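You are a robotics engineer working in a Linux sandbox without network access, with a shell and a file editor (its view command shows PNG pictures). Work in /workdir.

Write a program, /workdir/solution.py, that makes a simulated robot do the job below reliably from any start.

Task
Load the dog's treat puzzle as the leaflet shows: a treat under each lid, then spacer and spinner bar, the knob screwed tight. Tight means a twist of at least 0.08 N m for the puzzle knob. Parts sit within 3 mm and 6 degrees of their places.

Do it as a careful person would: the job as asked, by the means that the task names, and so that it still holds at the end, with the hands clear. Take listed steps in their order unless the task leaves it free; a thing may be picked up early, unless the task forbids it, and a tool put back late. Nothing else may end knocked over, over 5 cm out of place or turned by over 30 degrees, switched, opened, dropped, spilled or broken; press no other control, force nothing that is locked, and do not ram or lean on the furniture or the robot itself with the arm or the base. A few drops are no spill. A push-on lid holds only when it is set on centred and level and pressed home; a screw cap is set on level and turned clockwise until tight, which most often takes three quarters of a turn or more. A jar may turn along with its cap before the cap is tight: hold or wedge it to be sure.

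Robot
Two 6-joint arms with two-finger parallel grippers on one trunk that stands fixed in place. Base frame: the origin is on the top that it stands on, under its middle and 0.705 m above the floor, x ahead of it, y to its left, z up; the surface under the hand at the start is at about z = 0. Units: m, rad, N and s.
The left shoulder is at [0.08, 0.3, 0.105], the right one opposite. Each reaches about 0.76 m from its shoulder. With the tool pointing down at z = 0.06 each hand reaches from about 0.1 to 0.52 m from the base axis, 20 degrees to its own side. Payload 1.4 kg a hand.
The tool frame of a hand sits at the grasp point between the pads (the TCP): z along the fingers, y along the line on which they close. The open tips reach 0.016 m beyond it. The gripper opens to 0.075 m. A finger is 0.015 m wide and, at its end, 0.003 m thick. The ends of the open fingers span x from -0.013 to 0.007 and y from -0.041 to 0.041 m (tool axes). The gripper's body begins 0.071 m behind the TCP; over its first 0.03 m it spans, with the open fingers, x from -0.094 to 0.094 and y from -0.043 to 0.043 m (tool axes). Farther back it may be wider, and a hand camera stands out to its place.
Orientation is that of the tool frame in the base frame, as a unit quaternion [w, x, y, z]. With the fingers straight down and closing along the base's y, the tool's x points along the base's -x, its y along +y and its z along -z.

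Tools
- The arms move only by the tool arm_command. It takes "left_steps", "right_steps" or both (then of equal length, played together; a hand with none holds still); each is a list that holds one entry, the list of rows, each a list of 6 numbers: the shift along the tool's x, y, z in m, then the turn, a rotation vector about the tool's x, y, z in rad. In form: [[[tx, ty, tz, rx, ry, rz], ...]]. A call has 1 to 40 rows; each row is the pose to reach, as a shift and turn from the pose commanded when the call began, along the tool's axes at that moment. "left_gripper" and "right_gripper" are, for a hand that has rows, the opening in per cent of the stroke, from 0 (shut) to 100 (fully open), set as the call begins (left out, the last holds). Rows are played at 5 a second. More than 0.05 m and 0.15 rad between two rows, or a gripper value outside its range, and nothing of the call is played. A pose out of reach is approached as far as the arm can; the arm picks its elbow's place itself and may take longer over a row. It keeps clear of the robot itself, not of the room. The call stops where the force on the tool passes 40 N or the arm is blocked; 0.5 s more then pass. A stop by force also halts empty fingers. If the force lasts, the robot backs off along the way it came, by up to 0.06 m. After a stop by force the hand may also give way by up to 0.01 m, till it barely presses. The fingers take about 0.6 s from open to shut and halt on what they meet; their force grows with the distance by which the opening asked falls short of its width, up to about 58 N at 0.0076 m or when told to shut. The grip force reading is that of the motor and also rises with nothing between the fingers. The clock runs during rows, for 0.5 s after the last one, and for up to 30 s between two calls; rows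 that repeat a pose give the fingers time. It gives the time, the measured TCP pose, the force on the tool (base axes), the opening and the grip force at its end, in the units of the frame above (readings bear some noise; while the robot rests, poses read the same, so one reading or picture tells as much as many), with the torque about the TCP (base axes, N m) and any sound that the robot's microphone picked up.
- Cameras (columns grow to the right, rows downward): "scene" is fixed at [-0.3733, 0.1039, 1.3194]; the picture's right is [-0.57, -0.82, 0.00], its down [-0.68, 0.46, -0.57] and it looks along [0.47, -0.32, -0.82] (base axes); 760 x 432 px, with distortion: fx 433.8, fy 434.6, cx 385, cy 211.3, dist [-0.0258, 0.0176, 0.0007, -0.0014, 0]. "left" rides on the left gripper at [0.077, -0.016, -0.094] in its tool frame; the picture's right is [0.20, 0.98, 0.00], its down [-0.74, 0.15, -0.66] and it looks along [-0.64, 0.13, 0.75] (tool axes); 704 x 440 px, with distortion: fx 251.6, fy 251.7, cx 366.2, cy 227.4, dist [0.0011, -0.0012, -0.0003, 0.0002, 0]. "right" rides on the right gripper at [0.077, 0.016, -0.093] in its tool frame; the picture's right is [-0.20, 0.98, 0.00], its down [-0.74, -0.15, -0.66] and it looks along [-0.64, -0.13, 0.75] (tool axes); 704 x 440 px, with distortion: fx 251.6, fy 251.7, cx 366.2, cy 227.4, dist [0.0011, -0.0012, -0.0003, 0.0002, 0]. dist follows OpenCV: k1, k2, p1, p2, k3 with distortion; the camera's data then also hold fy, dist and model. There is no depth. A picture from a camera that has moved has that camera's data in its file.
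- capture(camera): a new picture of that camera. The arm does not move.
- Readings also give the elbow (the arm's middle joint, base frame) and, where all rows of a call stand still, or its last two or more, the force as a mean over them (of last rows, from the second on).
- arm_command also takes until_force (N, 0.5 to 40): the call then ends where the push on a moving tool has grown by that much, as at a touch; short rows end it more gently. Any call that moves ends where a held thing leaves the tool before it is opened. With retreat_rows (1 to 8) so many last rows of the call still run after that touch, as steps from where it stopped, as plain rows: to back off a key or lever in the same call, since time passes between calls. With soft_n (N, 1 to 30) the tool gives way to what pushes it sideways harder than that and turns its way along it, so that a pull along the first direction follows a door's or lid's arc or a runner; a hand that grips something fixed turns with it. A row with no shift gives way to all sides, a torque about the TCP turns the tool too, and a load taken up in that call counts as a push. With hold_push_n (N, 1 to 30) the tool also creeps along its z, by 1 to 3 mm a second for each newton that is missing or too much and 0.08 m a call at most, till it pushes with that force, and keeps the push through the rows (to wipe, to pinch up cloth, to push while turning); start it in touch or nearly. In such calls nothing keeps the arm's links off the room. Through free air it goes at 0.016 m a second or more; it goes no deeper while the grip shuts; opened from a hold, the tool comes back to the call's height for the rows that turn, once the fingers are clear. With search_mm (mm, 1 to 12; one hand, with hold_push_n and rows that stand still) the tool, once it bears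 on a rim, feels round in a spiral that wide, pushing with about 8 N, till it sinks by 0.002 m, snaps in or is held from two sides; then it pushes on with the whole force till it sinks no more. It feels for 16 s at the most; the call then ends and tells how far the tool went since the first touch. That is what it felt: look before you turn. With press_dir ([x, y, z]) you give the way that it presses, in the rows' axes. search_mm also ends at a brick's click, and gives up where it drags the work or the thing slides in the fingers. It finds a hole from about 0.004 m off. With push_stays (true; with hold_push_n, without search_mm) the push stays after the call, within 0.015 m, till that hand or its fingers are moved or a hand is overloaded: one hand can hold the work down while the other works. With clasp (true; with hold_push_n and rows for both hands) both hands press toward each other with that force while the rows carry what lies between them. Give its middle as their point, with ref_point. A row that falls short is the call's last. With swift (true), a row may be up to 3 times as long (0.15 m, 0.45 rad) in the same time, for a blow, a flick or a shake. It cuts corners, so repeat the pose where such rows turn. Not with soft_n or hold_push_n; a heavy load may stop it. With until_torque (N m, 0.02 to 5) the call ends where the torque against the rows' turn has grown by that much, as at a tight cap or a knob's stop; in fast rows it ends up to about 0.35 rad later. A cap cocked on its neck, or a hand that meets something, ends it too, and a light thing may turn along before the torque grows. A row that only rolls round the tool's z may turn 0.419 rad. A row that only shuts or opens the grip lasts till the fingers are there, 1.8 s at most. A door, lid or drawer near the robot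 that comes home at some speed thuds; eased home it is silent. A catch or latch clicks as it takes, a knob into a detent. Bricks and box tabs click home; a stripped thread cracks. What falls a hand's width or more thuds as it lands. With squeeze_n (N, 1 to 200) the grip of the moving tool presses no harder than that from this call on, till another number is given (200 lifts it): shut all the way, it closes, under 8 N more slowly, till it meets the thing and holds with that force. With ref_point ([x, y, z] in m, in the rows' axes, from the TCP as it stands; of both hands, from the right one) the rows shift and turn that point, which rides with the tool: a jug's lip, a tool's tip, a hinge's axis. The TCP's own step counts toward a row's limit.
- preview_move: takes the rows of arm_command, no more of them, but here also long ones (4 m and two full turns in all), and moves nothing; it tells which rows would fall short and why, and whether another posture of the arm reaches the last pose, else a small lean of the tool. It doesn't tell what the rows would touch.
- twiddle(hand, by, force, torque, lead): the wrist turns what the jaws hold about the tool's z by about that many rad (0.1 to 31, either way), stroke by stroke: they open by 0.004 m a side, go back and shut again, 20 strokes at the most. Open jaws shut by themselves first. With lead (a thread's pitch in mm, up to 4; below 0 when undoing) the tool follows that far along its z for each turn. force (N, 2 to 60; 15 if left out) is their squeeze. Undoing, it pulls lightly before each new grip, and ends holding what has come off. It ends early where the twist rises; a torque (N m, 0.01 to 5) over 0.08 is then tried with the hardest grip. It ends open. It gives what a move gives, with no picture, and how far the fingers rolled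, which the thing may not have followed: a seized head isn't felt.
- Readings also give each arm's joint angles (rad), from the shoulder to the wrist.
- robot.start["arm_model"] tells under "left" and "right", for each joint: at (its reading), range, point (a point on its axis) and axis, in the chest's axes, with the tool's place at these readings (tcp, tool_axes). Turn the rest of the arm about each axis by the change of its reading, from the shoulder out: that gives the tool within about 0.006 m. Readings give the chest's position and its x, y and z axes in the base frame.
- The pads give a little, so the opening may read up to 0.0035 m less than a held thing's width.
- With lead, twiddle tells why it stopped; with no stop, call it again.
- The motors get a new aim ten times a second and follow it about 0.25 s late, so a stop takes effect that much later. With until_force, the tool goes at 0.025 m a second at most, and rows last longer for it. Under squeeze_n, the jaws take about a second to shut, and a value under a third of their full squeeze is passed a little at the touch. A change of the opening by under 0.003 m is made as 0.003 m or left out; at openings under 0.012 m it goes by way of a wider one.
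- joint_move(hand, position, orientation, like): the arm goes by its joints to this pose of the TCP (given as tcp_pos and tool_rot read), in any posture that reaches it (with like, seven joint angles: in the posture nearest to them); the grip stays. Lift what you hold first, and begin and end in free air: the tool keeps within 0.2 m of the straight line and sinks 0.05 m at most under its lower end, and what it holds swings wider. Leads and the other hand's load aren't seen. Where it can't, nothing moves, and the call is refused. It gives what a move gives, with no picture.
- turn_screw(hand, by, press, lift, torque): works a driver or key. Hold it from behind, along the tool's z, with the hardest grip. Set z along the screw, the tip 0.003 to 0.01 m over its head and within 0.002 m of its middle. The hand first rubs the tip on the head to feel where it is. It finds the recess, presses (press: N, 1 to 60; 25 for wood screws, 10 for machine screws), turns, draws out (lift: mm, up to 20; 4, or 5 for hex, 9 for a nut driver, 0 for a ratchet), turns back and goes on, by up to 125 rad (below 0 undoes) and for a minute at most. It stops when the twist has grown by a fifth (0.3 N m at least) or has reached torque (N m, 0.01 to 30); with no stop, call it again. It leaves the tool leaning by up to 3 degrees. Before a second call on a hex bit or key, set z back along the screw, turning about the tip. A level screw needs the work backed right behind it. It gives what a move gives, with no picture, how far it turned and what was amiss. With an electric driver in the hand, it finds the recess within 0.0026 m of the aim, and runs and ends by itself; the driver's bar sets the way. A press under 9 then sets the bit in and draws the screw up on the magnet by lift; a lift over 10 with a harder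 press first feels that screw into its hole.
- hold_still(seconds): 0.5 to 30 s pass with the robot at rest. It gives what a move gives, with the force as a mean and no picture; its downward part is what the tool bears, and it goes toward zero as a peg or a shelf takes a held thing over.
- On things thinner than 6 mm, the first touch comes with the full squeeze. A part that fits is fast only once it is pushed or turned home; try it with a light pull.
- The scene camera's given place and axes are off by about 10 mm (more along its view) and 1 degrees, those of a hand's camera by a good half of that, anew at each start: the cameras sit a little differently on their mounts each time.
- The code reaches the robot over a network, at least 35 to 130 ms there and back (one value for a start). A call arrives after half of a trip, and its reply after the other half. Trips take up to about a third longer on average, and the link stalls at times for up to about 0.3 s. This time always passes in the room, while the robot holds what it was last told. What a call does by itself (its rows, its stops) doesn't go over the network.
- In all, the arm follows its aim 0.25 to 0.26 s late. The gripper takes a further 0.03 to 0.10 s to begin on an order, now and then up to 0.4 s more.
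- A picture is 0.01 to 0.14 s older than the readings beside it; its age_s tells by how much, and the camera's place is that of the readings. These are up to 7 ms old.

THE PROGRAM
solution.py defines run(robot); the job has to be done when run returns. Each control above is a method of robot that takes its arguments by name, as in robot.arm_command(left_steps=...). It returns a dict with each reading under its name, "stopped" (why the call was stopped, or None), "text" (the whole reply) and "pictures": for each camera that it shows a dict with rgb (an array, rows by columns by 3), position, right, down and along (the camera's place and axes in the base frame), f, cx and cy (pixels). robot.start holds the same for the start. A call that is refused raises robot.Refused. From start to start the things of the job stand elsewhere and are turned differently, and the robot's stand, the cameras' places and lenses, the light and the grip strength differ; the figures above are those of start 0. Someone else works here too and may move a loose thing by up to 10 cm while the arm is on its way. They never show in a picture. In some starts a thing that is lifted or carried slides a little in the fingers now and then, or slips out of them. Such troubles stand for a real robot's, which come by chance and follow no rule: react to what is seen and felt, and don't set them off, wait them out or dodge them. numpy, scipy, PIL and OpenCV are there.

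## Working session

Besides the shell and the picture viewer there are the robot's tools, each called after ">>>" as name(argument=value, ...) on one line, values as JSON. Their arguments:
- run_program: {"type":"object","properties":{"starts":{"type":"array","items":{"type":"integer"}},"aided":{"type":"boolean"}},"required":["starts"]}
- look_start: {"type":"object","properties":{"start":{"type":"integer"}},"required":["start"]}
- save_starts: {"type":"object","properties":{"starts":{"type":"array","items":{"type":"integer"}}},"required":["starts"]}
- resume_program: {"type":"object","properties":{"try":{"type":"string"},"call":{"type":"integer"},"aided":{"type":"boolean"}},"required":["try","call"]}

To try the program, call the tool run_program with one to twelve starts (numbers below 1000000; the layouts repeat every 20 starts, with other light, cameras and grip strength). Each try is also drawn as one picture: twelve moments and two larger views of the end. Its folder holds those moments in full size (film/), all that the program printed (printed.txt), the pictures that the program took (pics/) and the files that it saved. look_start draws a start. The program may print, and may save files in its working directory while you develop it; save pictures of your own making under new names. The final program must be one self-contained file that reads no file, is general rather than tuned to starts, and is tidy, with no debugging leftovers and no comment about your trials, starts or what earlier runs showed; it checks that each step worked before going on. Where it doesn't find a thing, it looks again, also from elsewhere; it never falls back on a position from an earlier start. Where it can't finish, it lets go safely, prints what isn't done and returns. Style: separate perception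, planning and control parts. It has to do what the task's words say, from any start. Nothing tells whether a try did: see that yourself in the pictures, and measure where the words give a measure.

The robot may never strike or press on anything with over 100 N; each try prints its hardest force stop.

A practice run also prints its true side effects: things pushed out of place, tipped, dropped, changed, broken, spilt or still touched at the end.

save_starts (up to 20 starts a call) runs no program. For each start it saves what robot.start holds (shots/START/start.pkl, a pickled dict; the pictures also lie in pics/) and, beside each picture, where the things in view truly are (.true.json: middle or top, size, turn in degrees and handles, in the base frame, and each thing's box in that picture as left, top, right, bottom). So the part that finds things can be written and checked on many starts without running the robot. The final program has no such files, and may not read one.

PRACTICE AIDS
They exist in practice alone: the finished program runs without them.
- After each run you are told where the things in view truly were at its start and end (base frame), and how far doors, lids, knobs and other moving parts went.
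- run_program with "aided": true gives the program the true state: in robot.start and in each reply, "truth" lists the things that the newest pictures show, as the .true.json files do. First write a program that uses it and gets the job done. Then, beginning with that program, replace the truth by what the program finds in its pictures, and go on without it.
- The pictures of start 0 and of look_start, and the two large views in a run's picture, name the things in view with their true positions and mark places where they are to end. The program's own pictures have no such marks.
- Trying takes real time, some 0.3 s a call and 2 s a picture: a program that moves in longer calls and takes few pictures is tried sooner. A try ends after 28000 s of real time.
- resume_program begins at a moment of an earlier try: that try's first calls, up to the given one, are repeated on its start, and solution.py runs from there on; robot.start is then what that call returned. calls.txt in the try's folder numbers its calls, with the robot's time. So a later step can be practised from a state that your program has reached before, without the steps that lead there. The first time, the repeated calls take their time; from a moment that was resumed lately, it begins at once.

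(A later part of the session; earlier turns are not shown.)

```bash
cd /workdir && cat src/37_search.py src/40_scene.py
```

```text
# ----------------------------------------------------------------------------
# Perception: searching a picture for a thing
# ----------------------------------------------------------------------------

class Plan:
    """A picture laid out on a level plane, as if seen from above."""

    def __init__(self, view, height, cell, reach=0.45, allowed=None):
        ticks = np.arange(-reach, reach, cell)
        points = np.stack(np.meshgrid(view.eye[0] + ticks, view.eye[1] + ticks, [height]), axis=-1)[:, :, 0]
        pixels = view.project(points)
        seen = view.frames(pixels) & (gap_xy(points, view.eye) < min(reach, 2.6 * (view.eye[2] - height)))
        column, row = np.where(seen[..., None], pixels, 0).astype(int).transpose(2, 0, 1)
        seen &= view.open_pixels()[row, column]
        if allowed:
            seen[seen] = allowed(points[seen])
        left, top, width, depth = cv2.boundingRect(seen.astype(np.uint8))
        window = np.s_[max(top - 8, 0):top + depth + 8, max(left - 8, 0):left + width + 8]
        self.cell, self.points, self.seen = cell, points[window], seen[window]
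        self.tones = view.colours(pixels[window])

    def stamp(self, outlines, yaw, half):
        """A mask of the outlines (in metres) turned by yaw, on a square of cells round the origin."""
        mask = np.zeros((2 * half + 1, 2 * half + 1), np.uint8)
        for outline in outlines:
            corners = outline @ turn_z(yaw)[:2, :2].T / self.cell + half
            cv2.fillConvexPoly(mask, np.round(corners * 16).astype(np.int32), 1, shift=4)
        return mask.astype(np.float32)

    def peaks(self, scores, yaws, radius, count):
        """The best local maxima of a stack of score maps: (score, place, yaw)."""
        best = scores.max(axis=0)
        top = cv2.dilate(best, np.ones((2 * int(radius / self.cell) + 1,) * 2, np.uint8))
        rows, columns = np.nonzero((best >= top) & (best > 0))
        order = np.argsort(-best[rows, columns])[:count]
        return [(best[r, c], self.points[r, c], yaws[scores[:, r, c].argmax()])
                for r, c in zip(rows[order], columns[order])]


def guess_puzzle(view):
    """Poses at which the puzzle's top would cover its colour in the picture, the likeliest first."""
    plan = Plan(view, PUZZLE_HEIGHT, 6 * MM, reach=0.55)
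    beech = ((BEECH.likeness(plan.tones) - 0.5) * plan.seen).astype(np.float32)
    holes = [(middle + ring(*outline)) * MM for middle, *outline in WELLS.values()]
    yaws, scores = np.radians(np.arange(-90, 90, 6)), []
    for yaw in yaws:
        stamp = (2 * plan.stamp([oblong(0.1, 0.12)], yaw, 36) - plan.stamp([oblong(0.135, 0.155)], yaw, 36)
                 - 2 * plan.stamp(holes, yaw, 36))
        scores.append(cv2.filter2D(beech, -1, stamp, borderType=cv2.BORDER_CONSTANT))
    return [pose(turn_z(yaw + flip), place) for _, place, yaw in plan.peaks(np.array(scores), yaws, 0.03, 3)
            for flip in (0.0, np.pi)]


def guess_parts(plan, kind, count):
    """Patches of the kind's size and colour that stand out from what is round them: (place, yaw)."""
    colour, (saturation, hue) = kind.shape.solids[0].colour, kind.paint
    shade = plan.tones[..., 0] - np.clip(plan.tones[..., 0], *colour.lightness)
    tint = plan.tones[..., 1:] @ turn_z(np.radians(hue))[:2, :2] - [saturation, 0.0]
    near = plan.seen / (1.0 + (shade / 10.0) ** 2 + (tint[..., 0] / 18.0) ** 2 + (tint[..., 1] / 10.0) ** 2)
    near, like = near.astype(np.float32), (plan.seen * colour.likeness(plan.tones)).astype(np.float32)
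    radii = np.linalg.norm(kind.patch, axis=1)
    yaws = [0.0] if len(kind.patch) > 4 else np.arange(0.0, np.pi - 0.01, min(0.4, 0.012 / radii[0]))
    half, scores = int((radii[0] + 0.016) / plan.cell), []
    for yaw in yaws:
        inner = plan.stamp([kind.patch], yaw, half)
        outer = cv2.dilate(inner, cv2.getStructuringElement(cv2.MORPH_ELLIPSE, (9, 9)))
        inner, outer = inner / inner.sum(), outer / outer.sum()
        mean, square, rise, fill = (cv2.filter2D(image, -1, stamp) for image, stamp in
                                    [(near, outer), (near ** 2, outer), (near, inner - outer), (like, inner)])
        usual = np.sqrt((np.maximum(square - mean ** 2, 0.0) + 0.002) * (inner.max() / outer.max() - 1.0))
        scores.append((rise / usual - 0.3) * (fill > 0.3))
    return [(place, yaw) for _, place, yaw in plan.peaks(np.array(scores), yaws, 0.014, count)]


def postures(kind, yaw):
    """Ways in which a part may lie whose patch points along yaw, each with the doubt in its angles."""
    if kind is BAR:
        return [(turn_z(yaw), [5.0, 5.0, 5.0])]
    if kind is SPACER:
        return [(np.eye(3), [3.0, 3.0, 1.0]), (turn_z(yaw) @ turn([0.0, np.pi / 2, 0.0]), [10.0, 10.0, 20.0])]
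    if kind is KNOB:
        tipped = [turn_z(k * np.pi / 2) @ turn([0.0, 0.75, 0.0]) for k in range(4)]
        return [(rot, [15.0, 15.0, 25.0]) for rot in [np.eye(3)] + tipped]
    yaws = np.arange(0.0, 360.0 / kind.turns, 30.0) if kind.turns else [0.0]
    return [(turn_z(np.radians(angle)), [13.0, 13.0, 12.0]) for angle in yaws]


def fit_part(view, kind, place, doubt, ways):
    """The best match of a part near this place, whose covariance is doubt, over the given postures."""
    matches = []
    for rot, angles in ways:
        spread = spread_of(0.0, angles)
        spread[:3, :3] = doubt
        matches.append(fit(view, kind.shape, pose(rot, place), spread))
    return max(matches, key=lambda match: match.support)


# ----------------------------------------------------------------------------
# Perception: what stands where
# ----------------------------------------------------------------------------

SEARCH_AREA = np.array([0.32, 0.6])     # half sizes of the area round the puzzle in which parts are sought
CLOSE = 0.23                            # a look from nearer than this is a close one
SURE = 0.4                              # the support with which a match is believed


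@dataclass(eq=False)
class Thing:
    """A part that lies about, or one that is held; the pose of that is in the tool's frame."""

    kind: Kind
    pose: np.ndarray
    spread: np.ndarray
    sighting: np.ndarray = None     # the pose before it is taken to rest on something
    evidence: float = 0.0
    seen_in: View = None            # the latest close look that showed it well
    looks: int = 0                  # how often a hand has gone to look at it in vain

    @property
    def place(self):
        return self.pose[:3, 3]


class Snapshot(View):
    """A hand camera's picture, with the state of that hand."""

    def __init__(self, picture, cast, side, joints, opening, load):
        super().__init__(picture, None, cast)
        self.side, self.joints, self.opening, self.load = side, joints, round(opening, 3), load
        self.tool, self.located = None, False


class Floor:
    """A map of where the pictures have shown the bare table, and where a white board."""

    CELL = 5 * MM
    CORNER = np.array([-0.1, -0.95])

    def __init__(self):
        cells = np.moveaxis(np.mgrid[:160, :380], 0, -1) * self.CELL + self.CORNER
        self.points = np.dstack([cells, np.full(cells.shape[:2], BOARD_HEIGHT / 2)])
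        self.votes = np.zeros(cells.shape[:2] + (3,))

    def add(self, view):
        pixels = view.project(self.points)
        seen = view.frames(pixels) & (gap_xy(self.points, view.eye) < 2.2 * view.eye[2])
        column, row = np.moveaxis(np.where(seen[..., None], pixels, 0).astype(int), -1, 0)
        seen &= view.open_pixels()[row, column]
        weight = seen * np.minimum(0.015 / np.sum((self.points - view.eye) ** 2, axis=-1), 0.4)
        tones = view.colours(pixels)
        votes = np.dstack([np.ones(seen.shape), TABLE.likeness(tones), WHITE.likeness(tones)])
        self.votes += weight[..., None] * (votes - self.votes)

    def shares(self, points):
        """How much each point has looked like the table, and how much like a board."""
        cells = np.round((points[..., :2] - self.CORNER) / self.CELL).astype(int)
        votes = self.votes[tuple(np.moveaxis(np.clip(cells, 0, np.array(self.votes.shape[:2]) - 1), -1, 0))]
        return votes[..., 1] / (votes[..., 0] + 0.005), votes[..., 2] / (votes[..., 0] + 0.005)

    def height(self, points):
        table, board = self.shares(points)
        return BOARD_HEIGHT * (board > 0.7 * table + 0.05)


class Scene:
    """All that is known about the things, kept up to date from the hand cameras' pictures."""

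    def __init__(self, start):
        self.calibration, self.floor = Calibration(start), Floor()
        self.stage = None       # where the puzzle first stood; the leaflet and the boards stand round that
        self.missing = {kind: 4 if kind is TREAT else 1 for kind in KINDS}
        self.candidates = []    # what looks like the parts that still lie about
        self.fitted = []        # (kind, pose in the puzzle's frame) of the parts on top of the puzzle
        self.mirages = []       # (kind, place) where the fingers found nothing

    @property
    def puzzle(self):
        return self.calibration.puzzle

    def ranked(self, kind):
        return sorted((thing for thing in self.candidates if thing.kind is kind), key=lambda thing: -thing.evidence)

    def loose(self):
        return [thing for kind, count in self.missing.items() for thing in self.ranked(kind)[:count]]

    def over_puzzle(self, points, margin=0.0):
        return np.all(np.abs(apply(inverse(self.puzzle), points)[..., :2]) < BLOCK.corners[:, :2].max(0) + margin, -1)

    def aim(self, view, camera=None):
        """Give a picture its camera's pose, and the things that may hide others in it."""
        view.camera = self.calibration.camera(view.side, view.joints) if camera is None else camera
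        view.tool = view.camera @ inverse(self.calibration.seat(view.side))
        view.screens = [(gripper(view.opening), view.tool)]
        if view.load:
            view.screens.append((view.load.kind.shape, view.tool @ view.load.pose))
        if self.stage is not None:
            view.screens += [(PUZZLE, self.puzzle), (LEAFLET, self.stage)]
            view.screens += [(kind.shape, self.puzzle @ place) for kind, place in self.fitted]

    def learn_seat(self, view):
        """Refine how the camera sits on the hand, from the fingers in its picture."""
        def measure(tool, spread):
            match = fit(view, gripper(view.opening), tool, spread)
            return match if match.support > SURE else None

        self.aim(view)
        self.calibration.learn_seat(view.side, view.joints, measure)

    def find_puzzle(self, view):
        """Search a whole picture for the puzzle, and go by what it shows if it is there."""
        self.aim(view)
        view.screens = [screen for screen in view.screens if screen[0] is not PUZZLE][:2 if view.load else 1]
        search = spread_of([12 * MM, 12 * MM, 2 * MM], [0.5, 0.5, 5.0])
        matches = [fit(view, PUZZLE, guess, search + self.calibration.doubt(view.side, view.joints, guess))
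                   for guess in guess_puzzle(view)]
        best = max(matches, key=lambda match: match.support * match.count, default=None)
        if best is None or best.support < 0.65 or best.count < 80 or best.share < 0.4:
            return False
        self.calibration.place_puzzle(best.pose)
        self.calibration.learn_arm(view.side, view.joints, lambda *_: best)
        if self.stage is None:
            self.stage = self.puzzle
        return True

    def locate(self, view):
        """Refine the calibration and this picture's camera pose on the puzzle; tell whether that showed."""
        def measure(puzzle, spread):
            match = fit(view, PUZZLE, puzzle, 2 * spread)
            if match.support < 0.7:
                wider = fit(view, PUZZLE, puzzle, 2 * spread + spread_of(3 * MM, 0.7))
                match = wider if wider.support > match.support + 0.05 else match
            return match if match.support > 0.55 and match.count > 50 else None

        self.aim(view)
        camera = self.calibration.learn_arm(view.side, view.joints, measure)
        self.aim(view, camera)
        return camera is not None

    def searchable(self, points):
        inside = np.all(np.abs(apply(inverse(self.stage), points)[:, :2]) < SEARCH_AREA, axis=1)
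        for arm in self.calibration.arms.values():
            inside &= np.any(np.abs(points - arm.base)[:, :2] > [0.045, 0.11], axis=1)
        return inside & (gap_xy(points, np.zeros(2)) > 0.06)

    def scan(self, view, kinds=KINDS):
        """Take in all the loose parts that a picture shows, and doubt those that it should show."""
        self.floor.add(view)
        plan = Plan(view, 18 * MM, 3 * MM, allowed=self.searchable)
        for kind in [kind for kind in kinds if self.missing[kind]]:
            known = [thing for thing in self.ranked(kind) if view.shows(thing.place[None])[0]]
            matches = [self.follow(view, thing) for thing in known]
            matches += [self.examine(view, kind, place, yaw)
                        for place, yaw in guess_parts(plan, kind, self.missing[kind] + 2)]
            apart, taken = max(0.8 * kind.width, 0.7 * np.abs(kind.patch).max()), []
            for match in sorted(matches, key=lambda match: -match.support * np.sqrt(match.share)):
                place = match.pose[:3, 3]
                mirages = [spot for other, spot in self.mirages if other is kind]
                if all(gap_xy(place, spot) > apart for spot in taken + mirages):
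                    taken.append(place)
                    self.record(view, kind, match, apart)
        self.candidates = [thing for thing in self.candidates if thing.evidence > 0.15]

    def follow(self, view, thing):
        return fit(view, thing.kind.shape, thing.pose, spread_of(4 * MM, 6.0))

    def examine(self, view, kind, place, yaw):
        """The best match of a part that a patch at this place may belong to."""
        ray = (place - view.eye) / (place[2] - view.eye[2])
        place = view.eye + ray * (kind.foot + BOARD_HEIGHT / 2 - view.eye[2])
        height = (5 * MM) ** 2 + self.calibration.doubt(view.side, view.joints, pose(pos=place))[2, 2]
        doubt = np.outer(ray, ray) * height + np.diag([5 * MM, 5 * MM, 2 * MM]) ** 2
        match = fit_part(view, kind, place, doubt, postures(kind, yaw))
        if kind in LIDS.values():
            match.support = max(match.support, 0.35)    # nothing else on the table has a lid's colour
        return match

    def record(self, view, kind, match, apart):
        distance = np.linalg.norm(match.pose[:3, 3] - view.eye)
        weight = np.clip((0.16 / distance) ** 2, 0.25, 0.8) * match.share
        thing = next((thing for thing in self.ranked(kind) if gap_xy(thing.place, match.pose[:3, 3]) < apart), None)
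        start, spread = match.pose, spread_of(8 * MM, 15.0)
        if thing is None:
            thing = Thing(kind, start, spread, start, 0.8 * match.support * np.sqrt(match.share))
            self.candidates.append(thing)
        else:
            thing.evidence += weight * (match.support - thing.evidence)
            if match.support < SURE or match.share < 0.5 or (thing.seen_in and distance > CLOSE):
                return
            earlier, doubt = pose(start[:3, :3], thing.sighting[:3, 3]), spread.copy()
            doubt[:3, :3] = thing.spread[:3, :3]
            if blend(earlier, doubt, match)[2] < 16.0:
                start, spread = earlier, doubt
        thing.sighting, thing.spread, _ = blend(start, spread, match)
        thing.spread = thing.spread + spread_of(1.0 * MM + distance / 300, 1.5 + 5 * distance)
        thing.pose = self.rested(thing)
        if match.support >= SURE and match.share >= 0.5 and distance < CLOSE:
            thing.seen_in = view

    def rested(self, thing):
        """The likeliest pose of a sighted part, given that it rests on the table, a board or the puzzle."""
        frame, kind = thing.sighting, thing.kind
        if self.over_puzzle(frame[None, :3, 3])[0]:
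            levels = [(PUZZLE_HEIGHT, 1.0)]
        else:
            around = frame[:2, 3] + ring(kind.width + 8 * MM, 16)
            table, board = (share.mean() + 0.02 for share in self.floor.shares(around))
            levels = [(0.0, table / (table + board)), (BOARD_HEIGHT, board / (table + board))]
        options = [(30.0, frame)]
        for level, chance in levels:
            upright = pose(turn_z(yaw_of(frame)), np.r_[frame[:2, 3], level + kind.foot])
            leaning = shifted(frame, (level - apply(frame, kind.shape.corners)[:, 2].min()) * UP)
            for rest, doubt, rarity in [(upright, spread_of([9, 9, 0.7 * MM], [0.3, 0.3, 999]), 0.0),
                                        (leaning, spread_of([9, 9, 2.0 * MM], 999), 9.0)]:
                found, _, surprise = blend(frame, thing.spread, Match(rest, np.linalg.inv(doubt)))
                options.append((surprise + rarity - 2 * np.log(chance), found))
        return min(options, key=lambda option: option[0])[1]

    def track_load(self, view):
        """Refine the pose of the held part in the tool's frame; tell whether it showed."""
        load, rot = view.load, view.tool[:3, :3]
        start, shape = view.tool @ load.pose, load.kind.shape
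        for shift, spin in [(2 * MM, 4.0), (6 * MM, 15.0)]:
            slipped = load.spread + spread_of([shift, 0.5 * MM, shift], [1.5, spin, spin / 2])
            match = fit(view, shape, start, turned_spread(rot, slipped))
            if match.support > 0.55:
                break
        if match.support < SURE:
            return False
        match.information = match.information / 3
        found, spread, surprise = blend(start, turned_spread(rot, load.spread + spread_of(0.15 * MM, 0.2)), match)
        if surprise > 20.0:
            found, spread, _ = blend(start, turned_spread(rot, slipped), match)
        load.pose, load.spread = inverse(view.tool) @ found, turned_spread(rot.T, spread)
        self.aim(view, view.camera)
        return True

    def measure(self, view, kind, place):
        """Match a part that should lie at this place in the puzzle's frame; the match's pose is in that frame."""
        screens = view.screens
        if kind is TREAT:
            view.screens = [screen for screen in screens if screen[0] is not PUZZLE]
        match = fit(view, kind.shape, self.puzzle @ place, spread_of([2 * MM, 2 * MM, 2 * MM], 4.0))
        view.screens, match.pose = screens, inverse(self.puzzle) @ match.pose
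        return match
```

```bash
cd /workdir && cat src/50_planning.py src/60_control.py
```

```text
# ----------------------------------------------------------------------------
# Planning
# ----------------------------------------------------------------------------

YAWS = np.radians(np.arange(0, 360, 15))
LEANS = np.radians(np.arange(-60, 61, 6))
APPROACH = 50 * MM          # from how far back along its fingers the hand comes to a grasp
GRIP_ROOM = 18 * MM         # how much wider than a part the fingers are on the way to it
WORK_WIDTH = 0.52           # beyond this distance to either side of the puzzle other things may stand
COMFORT = np.array([3, 10, 8, 10]) * MM     # wanted clearance from floor, furniture, stand and small things


def leaning(yaw, lean):
    """Tool axes with the fingers down, leaning by this angle toward the direction of the yaw."""
    return turn_z(yaw) @ turn(np.multiply.outer(lean, [0.0, -1.0, 0.0])) @ DOWN


def grasps(kind):
    """Tool poses in a part's frame, by yaw and lean."""
    rot = leaning(YAWS[:, None], LEANS)
    return pose(rot, kind.hold * UP - kind.depth * rot[..., 2])


def backed(tools, distance):
    return shifted(tools, -distance * tools[..., :3, 2])


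def lowered(kind, frame, level):
    """The part's pose moved up or down until it touches this level."""
    return shifted(frame, (level - apply(frame, kind.shape.corners)[:, 2].min()) * UP)


def symmetries(kind):
    """Turns about a part's axis that leave it the same."""
    return pose(turn_z(YAWS[::len(YAWS) // kind.turns if kind.turns else 1]))


@lru_cache(maxsize=None)
def hand(side, opening):
    return Shape(gripper(opening).solids[:4] + [BODY, CAMERAS[side], WRIST])


@lru_cache(maxsize=None)
def blades(opening):
    return Shape(gripper(opening).solids[:2])


class Surroundings:
    """What one hand has to keep clear of at the moment."""

    def __init__(self, scene, side, other_tool, apart_from=None):
        self.side, self.scene, self.arm = side, scene, scene.calibration.arms[side]
        other_hand = apply(other_tool, np.r_[PALM.corners, CAMERAS[side].corners, [[0, 0, 0.02]]])
        self.furniture = [(Solid(np.r_[other_hand, other_hand + 0.2 * UP] / MM), np.eye(4))]
        self.points = np.zeros((0, 3))
        if scene.stage is not None:
            self.furniture += [(BLOCK, scene.puzzle), (LEAFLET.solids[0], scene.stage)]
            small = [(Shape([POST]), scene.puzzle)] + [(kind.shape, scene.puzzle @ at) for kind, at in scene.fitted]
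            small += [(thing.kind.shape, thing.pose) for thing in scene.loose() if thing is not apart_from]
            self.points = np.concatenate([apply(frame, shape.skin) for shape, frame in small])

    def clearances(self, joints, opening, load=None):
        """Distances (n, 4) of the hand and its load from the floor, furniture, stand and small things."""
        tools, shape = self.scene.calibration.tool(self.side, joints), hand(self.side, round(opening, 3))
        bodies = [(solid, np.eye(4)) for solid in shape.solids]
        skin = np.r_[shape.skin[shape.skin[:, 2] > -15 * MM], shape.skin[::3], shape.corners]
        if load:
            bodies += [(solid, load.pose) for solid in load.kind.shape.solids]
            skin = np.r_[skin, apply(load.pose, load.kind.shape.skin[::2])]
        margin = np.clip(-skin[:, 2] / 10, 0.0, 6 * MM)
        true, read = apply(tools, skin), apply(self.arm.forward(joints), skin)
        floor = true[..., 2] - self.scene.floor.height(true)
        furniture = np.min([solid.distance(apply(inverse(frame), true)) for solid, frame in self.furniture], axis=0)
        stand = np.full(floor.shape, 1.0)
        for solid in STAND:
            near = solid.distance(tools[:, :3, 3]) < 0.16
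            stand[near] = np.minimum(stand[near], np.minimum(solid.distance(true[near]), solid.distance(read[near])))
        points = self.points[np.any(gap_xy(self.points[:, None], tools[::8, :3, 3]) < 0.17, axis=1)]
        small = np.min([solid.distance(apply(inverse(tools @ frame), points)).min(axis=1, initial=1.0)
                        - 5 * MM * (solid in shape.solids[4:]) for solid, frame in bodies], axis=0)
        return np.c_[np.min(np.array([floor, furniture, stand]) - margin, axis=2).T, small]

    def strain(self, joints):
        """How awkward postures are for the arm; infinite out of its reach."""
        low, high = self.arm.limits.T + np.array([[0, 0, 0.5, 0, 0, 0], [0] * 6])
        room = np.minimum(joints - low, high - joints)
        cost = np.sum(np.clip(1.0 - room / [0.3, 0.3, 0.4, 0.15, 0.3, 0.3], 0.0, None) ** 2, axis=-1)
        cost += 0.1 * joints[..., 5] ** 2 + 0.5 * (joints[..., 4] - np.pi / 2) ** 2
        return np.where(np.all(room > 0.03, axis=-1), cost, np.inf)

    def cost(self, tools, opening, hovers=None):
        """The cost of having the hand at these poses, after coming by way of the hovers."""
        shape, tools = tools.shape[:-2], tools.reshape(-1, 4, 4)
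        joints = self.scene.calibration.joints(self.side, tools)
        cost = self.strain(joints) + (np.arccos(np.clip(-tools[:, 2, 2], -1.0, 1.0)) / np.radians(35)) ** 2
        if hovers is not None:
            cost += 0.5 * self.strain(self.scene.calibration.joints(self.side, hovers.reshape(-1, 4, 4)))
        able = np.isfinite(cost)
        if able.any():
            room = self.clearances(joints[able], opening)
            cost[able] += np.where(room.min(axis=1) > -2 * MM,
                                   2 * np.sum(np.clip(1.0 - room / COMFORT, 0.0, None) ** 2, axis=1), np.inf)
        if self.scene.stage is not None:
            aside = np.abs(apply(inverse(self.scene.stage) @ tools, PALM.corners)[..., 1]).max(axis=1)
            cost += (np.maximum(aside - WORK_WIDTH, 0.0) / 0.04) ** 2
        return np.nan_to_num(cost, nan=np.inf, posinf=np.inf).reshape(shape)


@dataclass
class Transfer:
    """How a part is to be moved: to its place in the puzzle or, if level is given, to a stop on the way."""

    cost: float
    side: str
    tool: np.ndarray            # the tool's pose at the grasp
    part: np.ndarray            # the part's pose that goes with that
    goal: np.ndarray = None
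    level: float = None


class Planner:
    """Chooses the hand, the grasp, the places to look from and the way there."""

    RELAY_COST = 2.5

    def __init__(self, scene, tool_of):
        self.scene, self.tool_of = scene, tool_of
        self.barred = []        # (side, tool pose) where the arm did not get to

    def surroundings(self, side, apart_from=None):
        other = SIDES[1 - SIDES.index(side)]
        return Surroundings(self.scene, side, self.parked(other), apart_from)

    def station(self, side, azimuth, radius, height, lean):
        """A tool pose in cylinder coordinates round the arm's foot; the azimuth counts outward."""
        yaw = np.radians(azimuth if side == "left" else -azimuth)
        place = self.scene.calibration.arms[side].base + turn_z(yaw) @ [radius, 0.0, height]
        return pose(leaning(yaw, np.radians(lean)), place)

    def parked(self, side):
        return self.station(side, 25, 0.18, 0.17, 14)

    def unbarred(self, side, tools):
        cost = np.zeros(tools.shape[:-2])
        for tool in [tool for arm, tool in self.barred if arm == side]:
            cost += 4.0 * (pose_gap(tools, tool) < 0.03)
        return cost

    def lookout(self, point, distance, sides=SIDES):
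        """The best hand and tool pose for seeing this point from this far: (side, pose), or None."""
        spot = np.array([77 * MM, 0.0, -94 * MM]) + distance * np.array([-0.4, 0.0, 0.92])
        rot = leaning(YAWS[:, None], np.radians(np.arange(0, 37, 6)))
        tools, options = pose(rot, point - rot @ spot), []
        for side in sides:
            cost = self.surroundings(side).cost(tools, FULL_OPENING, shifted(tools, 5 * MM * UP))
            cost += self.unbarred(side, tools) + 0.5 * pose_gap(tools, self.tool_of(side))
            options.append((cost.min(), side, tools.reshape(-1, 4, 4)[cost.argmin()]))
        cost, side, tool = min(options, key=lambda option: option[0])
        return (side, tool) if np.isfinite(cost) else None

    def pick_costs(self, around, kind, part):
        """Tool poses for gripping a part at this pose, raised as the floor demands, and their costs."""
        tools, opening = part @ grasps(kind), kind.width + GRIP_ROOM
        tips = apply(tools, blades(round(opening, 3)).corners)
        lack = np.clip(np.max(self.scene.floor.height(tips) + COMFORT[0] - tips[..., 2], axis=-1), 0.0, 5 * MM)
        tools = shifted(tools, lack[..., None] * UP)
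        cost = around.cost(tools, opening, backed(tools, APPROACH)) + self.unbarred(around.side, tools)
        if kind.flats:
            askew = np.abs(wrap(YAWS, 2 * np.pi / kind.flats))[:, None]
            cost += np.where(askew < 0.01, 0.0, 1.5 + 3.0 * askew if kind is TREAT else np.inf)
        return tools, cost + (lack / (4 * MM)) ** 2 + 0.5 * LEANS ** 2

    def place_costs(self, around, task):
        """The cost of fitting the part in the puzzle, for each grasp."""
        kind, place = task.kind, self.scene.puzzle @ task.place
        tools = shifted(place, task.release * UP) @ grasps(kind)
        cost = around.cost(tools, kind.width + 10 * MM, shifted(tools, (task.entry - task.release + 0.015) * UP))
        cost += self.unbarred(around.side, tools) + (3.0 if task.entry > 0.012 and kind is not TREAT else 1.0) * LEANS ** 2
        step = len(YAWS) // len(symmetries(kind))
        cost = np.tile(cost.reshape(-1, step, len(LEANS)).min(axis=0), (len(YAWS) // step, 1))
        if kind is KNOB:
            cost[:, np.abs(LEANS) > 0.01] = np.inf
        return cost

    def ways_to_take(self, thing):
        """Poses that a part may be treated as having, each with a cost for how far it is from the true one."""
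        ways = [(thing.pose, 0.0)]
        if thing.kind is SPACER and tilt_of(thing.pose) > 1.0:
            ways.append((thing.pose @ pose(turn([np.pi, 0.0, 0.0])), 0.0))
        if thing.kind is BAR:
            ways += [(thing.pose @ pose(turn([roll, 0.0, 0.0])), 25 * abs(roll))
                     for roll in (-0.26, -0.13, 0.13, 0.26)]
        return ways

    def transfer(self, thing, task):
        """The best way to get a part to its place, or a step nearer to it; None if there is no way."""
        kind = thing.kind
        around = {side: self.surroundings(side, thing) for side in SIDES}
        places = {side: self.place_costs(around[side], task) for side in SIDES}
        picks, options = [], []
        for side in SIDES:
            for part, awry in self.ways_to_take(thing):
                tools, cost = self.pick_costs(around[side], kind, part)
                cost += awry + 4.0 * np.minimum(pose_gap(backed(tools, APPROACH), self.tool_of(side)), 0.1)
                if np.isfinite(cost).any():
                    picks.append((side, part, tools, cost))
                    total = cost + places[side] + 2.0 * awry
                    options.append(Transfer(total.min(), side, tools.reshape(-1, 4, 4)[total.argmin()], part))
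        if options and min(option.cost for option in options) > self.RELAY_COST + 1.5:
            options += self.relays(thing, around, picks, places)
        return min((option for option in options if np.isfinite(option.cost)), key=lambda o: o.cost, default=None)

    def relays(self, thing, around, picks, places):
        """Ways to set a part down on a flat spot from which one of the hands can take it on."""
        kind, count, options = thing.kind, len(YAWS), []
        turned = (np.arange(count)[:, None] + np.arange(count)) % count     # by the part's yaw and the grasp's
        tilt = np.abs(LEANS[:, None] - LEANS) / np.radians(kind.topple + 0.01)
        tilt = np.where(tilt <= 1.0, 1.5 * tilt ** 2, np.inf)
        givers = {side for side, *_ in picks}
        takers = [side for side in SIDES if np.isfinite(places[side]).any()]
        for spot, level, flat in self.spots(thing, [(giver, taker) for giver in givers for taker in takers]):
            there = {side: self.pick_costs(around[side], kind, spot)[1][turned] for side in {*givers, *takers}}
            onward = np.min([(there[side] + places[side]).min(axis=(1, 2)) for side in takers], axis=0)
            onward = np.where(flat, np.minimum(onward, 30.0), np.inf)
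            for side, part, tools, cost in picks:
                total = cost[:, :, None] + there[side][:, :, None] + tilt + onward[:, None, None, None]
                yaw, grasp, lean, end = np.unravel_index(total.argmin(), total.shape)
                goal = spot @ pose(turn_z(YAWS[yaw])) @ grasps(kind)[grasp, end] @ inverse(grasps(kind)[grasp, lean])
                way = gap_xy(spot[:3, 3], thing.place)
                options.append(Transfer(total.min() + self.RELAY_COST + way, side, tools[grasp, lean], part,
                                        lowered(kind, goal, level), level))
        return options

    def spots(self, thing, pairs):
        """Free spots that suit these pairs of hands: the part's pose there, their level, and its fitting yaws."""
        scene, kind = self.scene, thing.kind
        grid = at_height(np.mgrid[0.12:0.48:0.02, -0.5:0.5:0.02].reshape(2, -1).T, 0.0)
        bottom = kind.shape.skin[kind.shape.skin[:, 2] < 1 * MM - kind.foot][::2, :2]
        footprint = apply(pose(turn_z(YAWS)), at_height(np.r_[bottom + 12 * MM * unit(bottom), ring(22 * MM, 12)], 0.0))
        points = grid[:, None, None] + footprint
        table, board = (share.min(axis=2) for share in scene.floor.shares(points))
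        flat = (np.maximum(table, board) > 0.6) & ~scene.over_puzzle(points, 15 * MM).any(axis=2)
        for other in scene.loose():
            if other is not thing:
                flat &= gap_xy(points, other.place).min(axis=2) > np.abs(other.kind.patch).max() + 25 * MM
        chosen = []
        for pair in pairs:
            rank = sum((gap_xy(grid, scene.calibration.arms[side].base) - 0.3) ** 2 for side in pair)
            rank = rank + 0.02 * gap_xy(grid, thing.place) + np.where(flat.any(axis=1), 0.01 - 0.01 * flat.mean(1), np.inf)
            for _ in range(5):
                if np.isfinite(rank.min()):
                    chosen.append(rank.argmin())
                    rank[gap_xy(grid, grid[chosen[-1]]) < 0.05] = np.inf
        for index in set(chosen):
            level = BOARD_HEIGHT * (board[index].max() > table[index].max())
            yield pose(pos=grid[index] + (level + kind.foot) * UP), level, flat[index]

    def best_goal(self, side, load, goals, lift):
        """Of these poses for a held part, the one that suits the hand best; None if none will do."""
        tools = goals @ inverse(load.pose)
        cost = self.surroundings(side).cost(tools, load.kind.width + 10 * MM, shifted(tools, lift * UP))
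        cost += self.unbarred(side, tools)
        return goals[cost.argmin()] if np.isfinite(cost.min()) else None

    def put_aside(self, side, load, tool):
        """A pose in which to set a held part down, as upright as can be, and the level there."""
        kind, around, options = load.kind, self.surroundings(side), []
        leans = np.radians(np.arange(-36, 37, 6))
        tools = pose(leaning(YAWS[:, None], leans))
        parts = tools @ load.pose
        for spot, level, flat in self.spots(Thing(kind, tool @ load.pose, load.spread), [(side, side)]):
            place = spot[:3, 3] - parts[..., :3, 3]
            place[..., 2] = level - apply(parts, kind.shape.corners)[..., 2].min(axis=-1)
            yaws = np.round(np.arctan2(parts[..., 1, 0], parts[..., 0, 0]) / YAWS[1]).astype(int)
            cost = around.cost(shifted(tools, place + 2 * MM * UP), kind.width + GRIP_ROOM) + 10 * tilt_of(parts)
            cost = np.where(flat[yaws], cost, np.inf)
            options.append((cost.min(), shifted(parts, place).reshape(-1, 4, 4)[cost.argmin()], level))
        cost, part, level = min(options, key=lambda option: option[0], default=(np.inf, None, None))
        return (part, level) if np.isfinite(cost) else None

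    def route(self, side, start, goal, opening, load):
        """A short way in joint space that keeps well clear of everything; None if there is none."""
        around, calibration = self.surroundings(side), self.scene.calibration
        highs = calibration.joints(side, np.array([self.station(side, 0, 0.22, 0.2, 16),
                                                   self.station(side, 0, 0.4, 0.26, 36)]))

        def exits(joints):
            return [joints] + [joints + share * np.r_[0.0, (high - joints)[1:5], 0.0]
                               for high in highs for share in (0.25, 0.55, 1.0)]

        def length(path):
            return np.linalg.norm(np.diff(path, axis=0) * [1, 1, 1, 0.6, 0.6, 0.3], axis=1).sum()

        best = (0.02, None)
        for path in sorted((np.array([start, a, b, goal]) for a in exits(start) for b in exits(goal)), key=length):
            joints = np.concatenate([np.linspace(a, b, 2 + int(np.abs(b - a).max() / 0.06))
                                     for a, b in zip(path, path[1:])])
            room = around.clearances(joints, opening, load) - [0.03, 0.0, -0.012, 0.0]
            places = calibration.tool(side, joints)[:, :3, 3]
            wanted = np.minimum(room[0] + 0.35 * np.linalg.norm(places - places[0], axis=1)[:, None],
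                                room[-1] + 0.35 * np.linalg.norm(places - places[-1], axis=1)[:, None])
            lack = np.max(np.minimum(wanted - 3 * MM, 0.025) - room)
            if lack <= 0.0:
                return path[1:]
            if lack < best[0]:
                best = (lack, path[1:])
        return best[1]

    def sink(self, task, tool, opening):
        """How much lower than at this pose the fingers can reach into the task's well."""
        edges = [np.linspace(*edge, 60) for solid in blades(round(opening, 3)).solids for edge in solid.edges]
        points = apply(inverse(self.scene.puzzle) @ tool, np.concatenate(edges))
        return points[task.cavity.distance(points) > -1.5 * MM, 2].min() - 1.5 * MM


# ----------------------------------------------------------------------------
# Control: moving an arm
# ----------------------------------------------------------------------------

class Setback(Exception):
    """A step has gone wrong, but may be tried again."""


class Arm:
    """Moves one arm along joint paths, making up for the friction and the play in its joints."""

    FRICTION = np.array([4.0, 13.0, 10.0, 9.0, 5.5, 7.0]) * 1e-3    # rad by which a joint trails its command
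    PLAY = np.radians([0.17, 0.05, 0.05, 0.05, 0.05, 0.05])         # by which a link trails its joint's reading
    DEAD_BAND = np.array([0.8, 1.5, 1.2, 1.2, 1.5, 4.0]) * 1e-3     # smaller moves are not worth making

    def __init__(self, robot, calibration, side):
        self.robot, self.calibration, self.side, self.model = robot, calibration, side, calibration.arms[side]
        self.reply = robot.start
        self.angles = self.model.solve(tool_reading(self.reply, side))
        self.command = None                 # the pose that the robot was last told, if that is known
        self.leads = np.array([-self.FRICTION, self.FRICTION])
        self.play = np.zeros(6)
        self.trim = np.zeros(6)             # what the latest picture adds to the calibration
        self.load = None

    @property
    def joints(self):
        return self.angles - self.play

    @property
    def tool(self):
        return self.calibration.tool(self.side, self.joints + self.trim)

    @property
    def opening(self):
        return self.reply[self.side + "_gripper_width"]

    def note(self, angles):
        self.play = np.clip(self.play + angles - self.angles, -self.PLAY, self.PLAY)
        self.angles = angles

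    def take(self, reply):
        self.reply = reply
        self.note(self.model.solve(tool_reading(reply, self.side)))
        if reply["stopped"]:
            self.command = None
            raise Setback(reply["stopped"])

    def sync(self):
        """Make sure of the commanded pose by naming it outright; the hand must be in free air."""
        tool = self.model.forward(self.angles + self.leads.mean(axis=0))
        x, y, z, w = Rotation.from_matrix(tool[:3, :3]).as_quat().tolist()
        self.command = tool
        try:
            self.take(self.robot.joint_move(hand=self.side, position=tool[:3, 3].tolist(), orientation=[w, x, y, z],
                                            like=list(self.reply[self.side + "_joint angles"])))
        except self.robot.Refused:
            pass

    def send(self, rows, **options):
        """Play rows of joint commands, in as many calls and with as many rows between as the limits demand."""
        if self.command is None:
            self.command = self.model.forward(self.angles + self.leads.mean(axis=0))
        tools = []
        for tool in self.model.forward(np.clip(rows, self.model.limits[:, 0] + 0.003, self.model.limits[:, 1] - 0.003)):
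            last = tools[-1] if tools else self.command
            shift, spin = np.linalg.norm(step_between(last, tool).reshape(2, 3), axis=1)
            tools += list(between(last, tool, 1 + int(max(shift / 0.048, spin / 0.145))))
        while tools:
            steps = inverse(self.command) @ np.array(tools[:40])
            steps = np.c_[steps[:, :3, 3], rotvec_of(steps[:, :3, :3])]
            count = np.argmax(np.r_[np.linalg.norm(steps[:, 3:], axis=1), 9.0] > 2.8)
            self.command, tools = tools[count - 1], tools[count:]
            self.take(self.robot.arm_command(**{self.side + "_steps": [steps[:count].tolist()]}, **options))

    def paced(self, path, pace):
        """Rows along a joint path, easing in and out; at a pace of 1 they are nearly as long as they may be."""
        fine = np.concatenate([np.linspace(a, b, 8, endpoint=False) for a, b in zip(path, path[1:])] + [path[-1:]])
        tools = self.model.forward(fine)
        shift = np.linalg.norm(np.diff(tools[:, :3, 3], axis=0), axis=1)
        spin = np.linalg.norm(rotvec_of(np.swapaxes(tools[:-1, :3, :3], 1, 2) @ tools[1:, :3, :3]), axis=1)
        effort = np.r_[0.0, np.cumsum(np.maximum(shift / 0.04, spin / 0.125) + 1e-9)]
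        speeds = np.zeros(0)
        while speeds.sum() < effort[-1]:
            rank = np.arange(1, len(speeds) + 2)
            speeds = np.minimum(pace, np.minimum(0.35 * rank, 0.25 * rank[::-1]))
        marks = np.cumsum(speeds) / speeds.sum() * effort[-1]
        return np.array([np.interp(marks, effort, column) for column in fine.T]).T

    def follow(self, path, pace=1.0, touching=False, **options):
        """Go through these joint waypoints. A move in free air teaches how far the joints trail."""
        path = np.vstack([self.joints, path])
        rows = self.paced(path, pace)
        ways = np.sign(np.diff(np.vstack([path[0], rows]), axis=0)) * (np.ptp(path, axis=0) > self.DEAD_BAND)
        sag, way = self.leads.mean(axis=0), ways[-1]
        plays = np.where(ways == 0, self.play, ways * self.PLAY)
        commands = rows + plays + sag + ways * (self.leads[1] - sag)
        if len(rows) > 3:
            self.play, self.angles = plays[-3], self.joints + plays[-3]
        self.send(np.vstack([commands, commands[-1], rows[-1] + plays[-1] + sag]), **options)
        self.play = np.where(np.ptp(path, axis=0) > 0.02, plays[-1], self.play)
        if not touching:
            usual = np.array([-self.FRICTION, self.FRICTION])
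            self.leads = usual + (self.leads - usual) * np.exp(-np.abs(path[-1] - path[0]).max())
            short = np.clip(rows[-1] + plays[-1] - self.angles, -0.006, 0.006)
            self.leads += np.array([way < 0, way > 0]) * 0.6 * short

    def glide(self, tools, pace=0.5, **options):
        """Go in straight lines through these tool poses, as far as they are in reach."""
        poses = [self.tool, *tools]
        line = np.concatenate([between(a, b, 1 + int(pose_gap(a, b) / 0.01)) for a, b in zip(poses, poses[1:])])
        joints = self.calibration.joints(self.side, line) - self.trim
        joints = joints[np.cumsum(np.isnan(joints).any(axis=1)) == 0]
        if len(joints):
            self.follow(joints, pace, **options)

    def reach(self, tool, tolerance, tries=3):
        """Bring the TCP to a nearby pose, correcting till it is within the tolerance."""
        for _ in range(tries):
            if np.linalg.norm(self.tool[:3, 3] - tool[:3, 3]) > tolerance or pose_gap(self.tool, tool) > 3 * MM:
                self.glide([tool], 0.3)

    def fingers(self, opening):
        return {self.side + "_gripper": float(np.clip(100 * opening / FULL_OPENING, 0.0, 100.0))}

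    def stay(self, rows=1, **options):
        self.take(self.robot.arm_command(**{self.side + "_steps": [[[0.0] * 6] * rows]}, **options))

    def grip(self, squeeze):
        self.stay(2, squeeze_n=squeeze, **self.fingers(0.0))

    def let_go(self, opening):
        self.load = None
        self.stay(2, **self.fingers(opening))

    def snapshot(self):
        """A picture from the hand's camera, taken once the arm has come to rest."""
        for _ in range(3):
            picture = self.robot.capture(camera=self.side)["pictures"][self.side]
            angles = self.calibration.joints_behind(self.side, picture)
            creep = pose_gap(*self.model.forward([angles, self.angles]))
            self.note(angles)
            if creep < 1.2 * MM:
                break
            self.take(self.robot.hold_still(seconds=0.5))
        return Snapshot(picture, self.side, self.joints, self.opening, self.load)

    def trust(self, view):
        """Take the tool to be where this picture, the latest, has placed it."""
        self.trim = np.nan_to_num(self.calibration.joints(self.side, view.tool) - view.joints)
```

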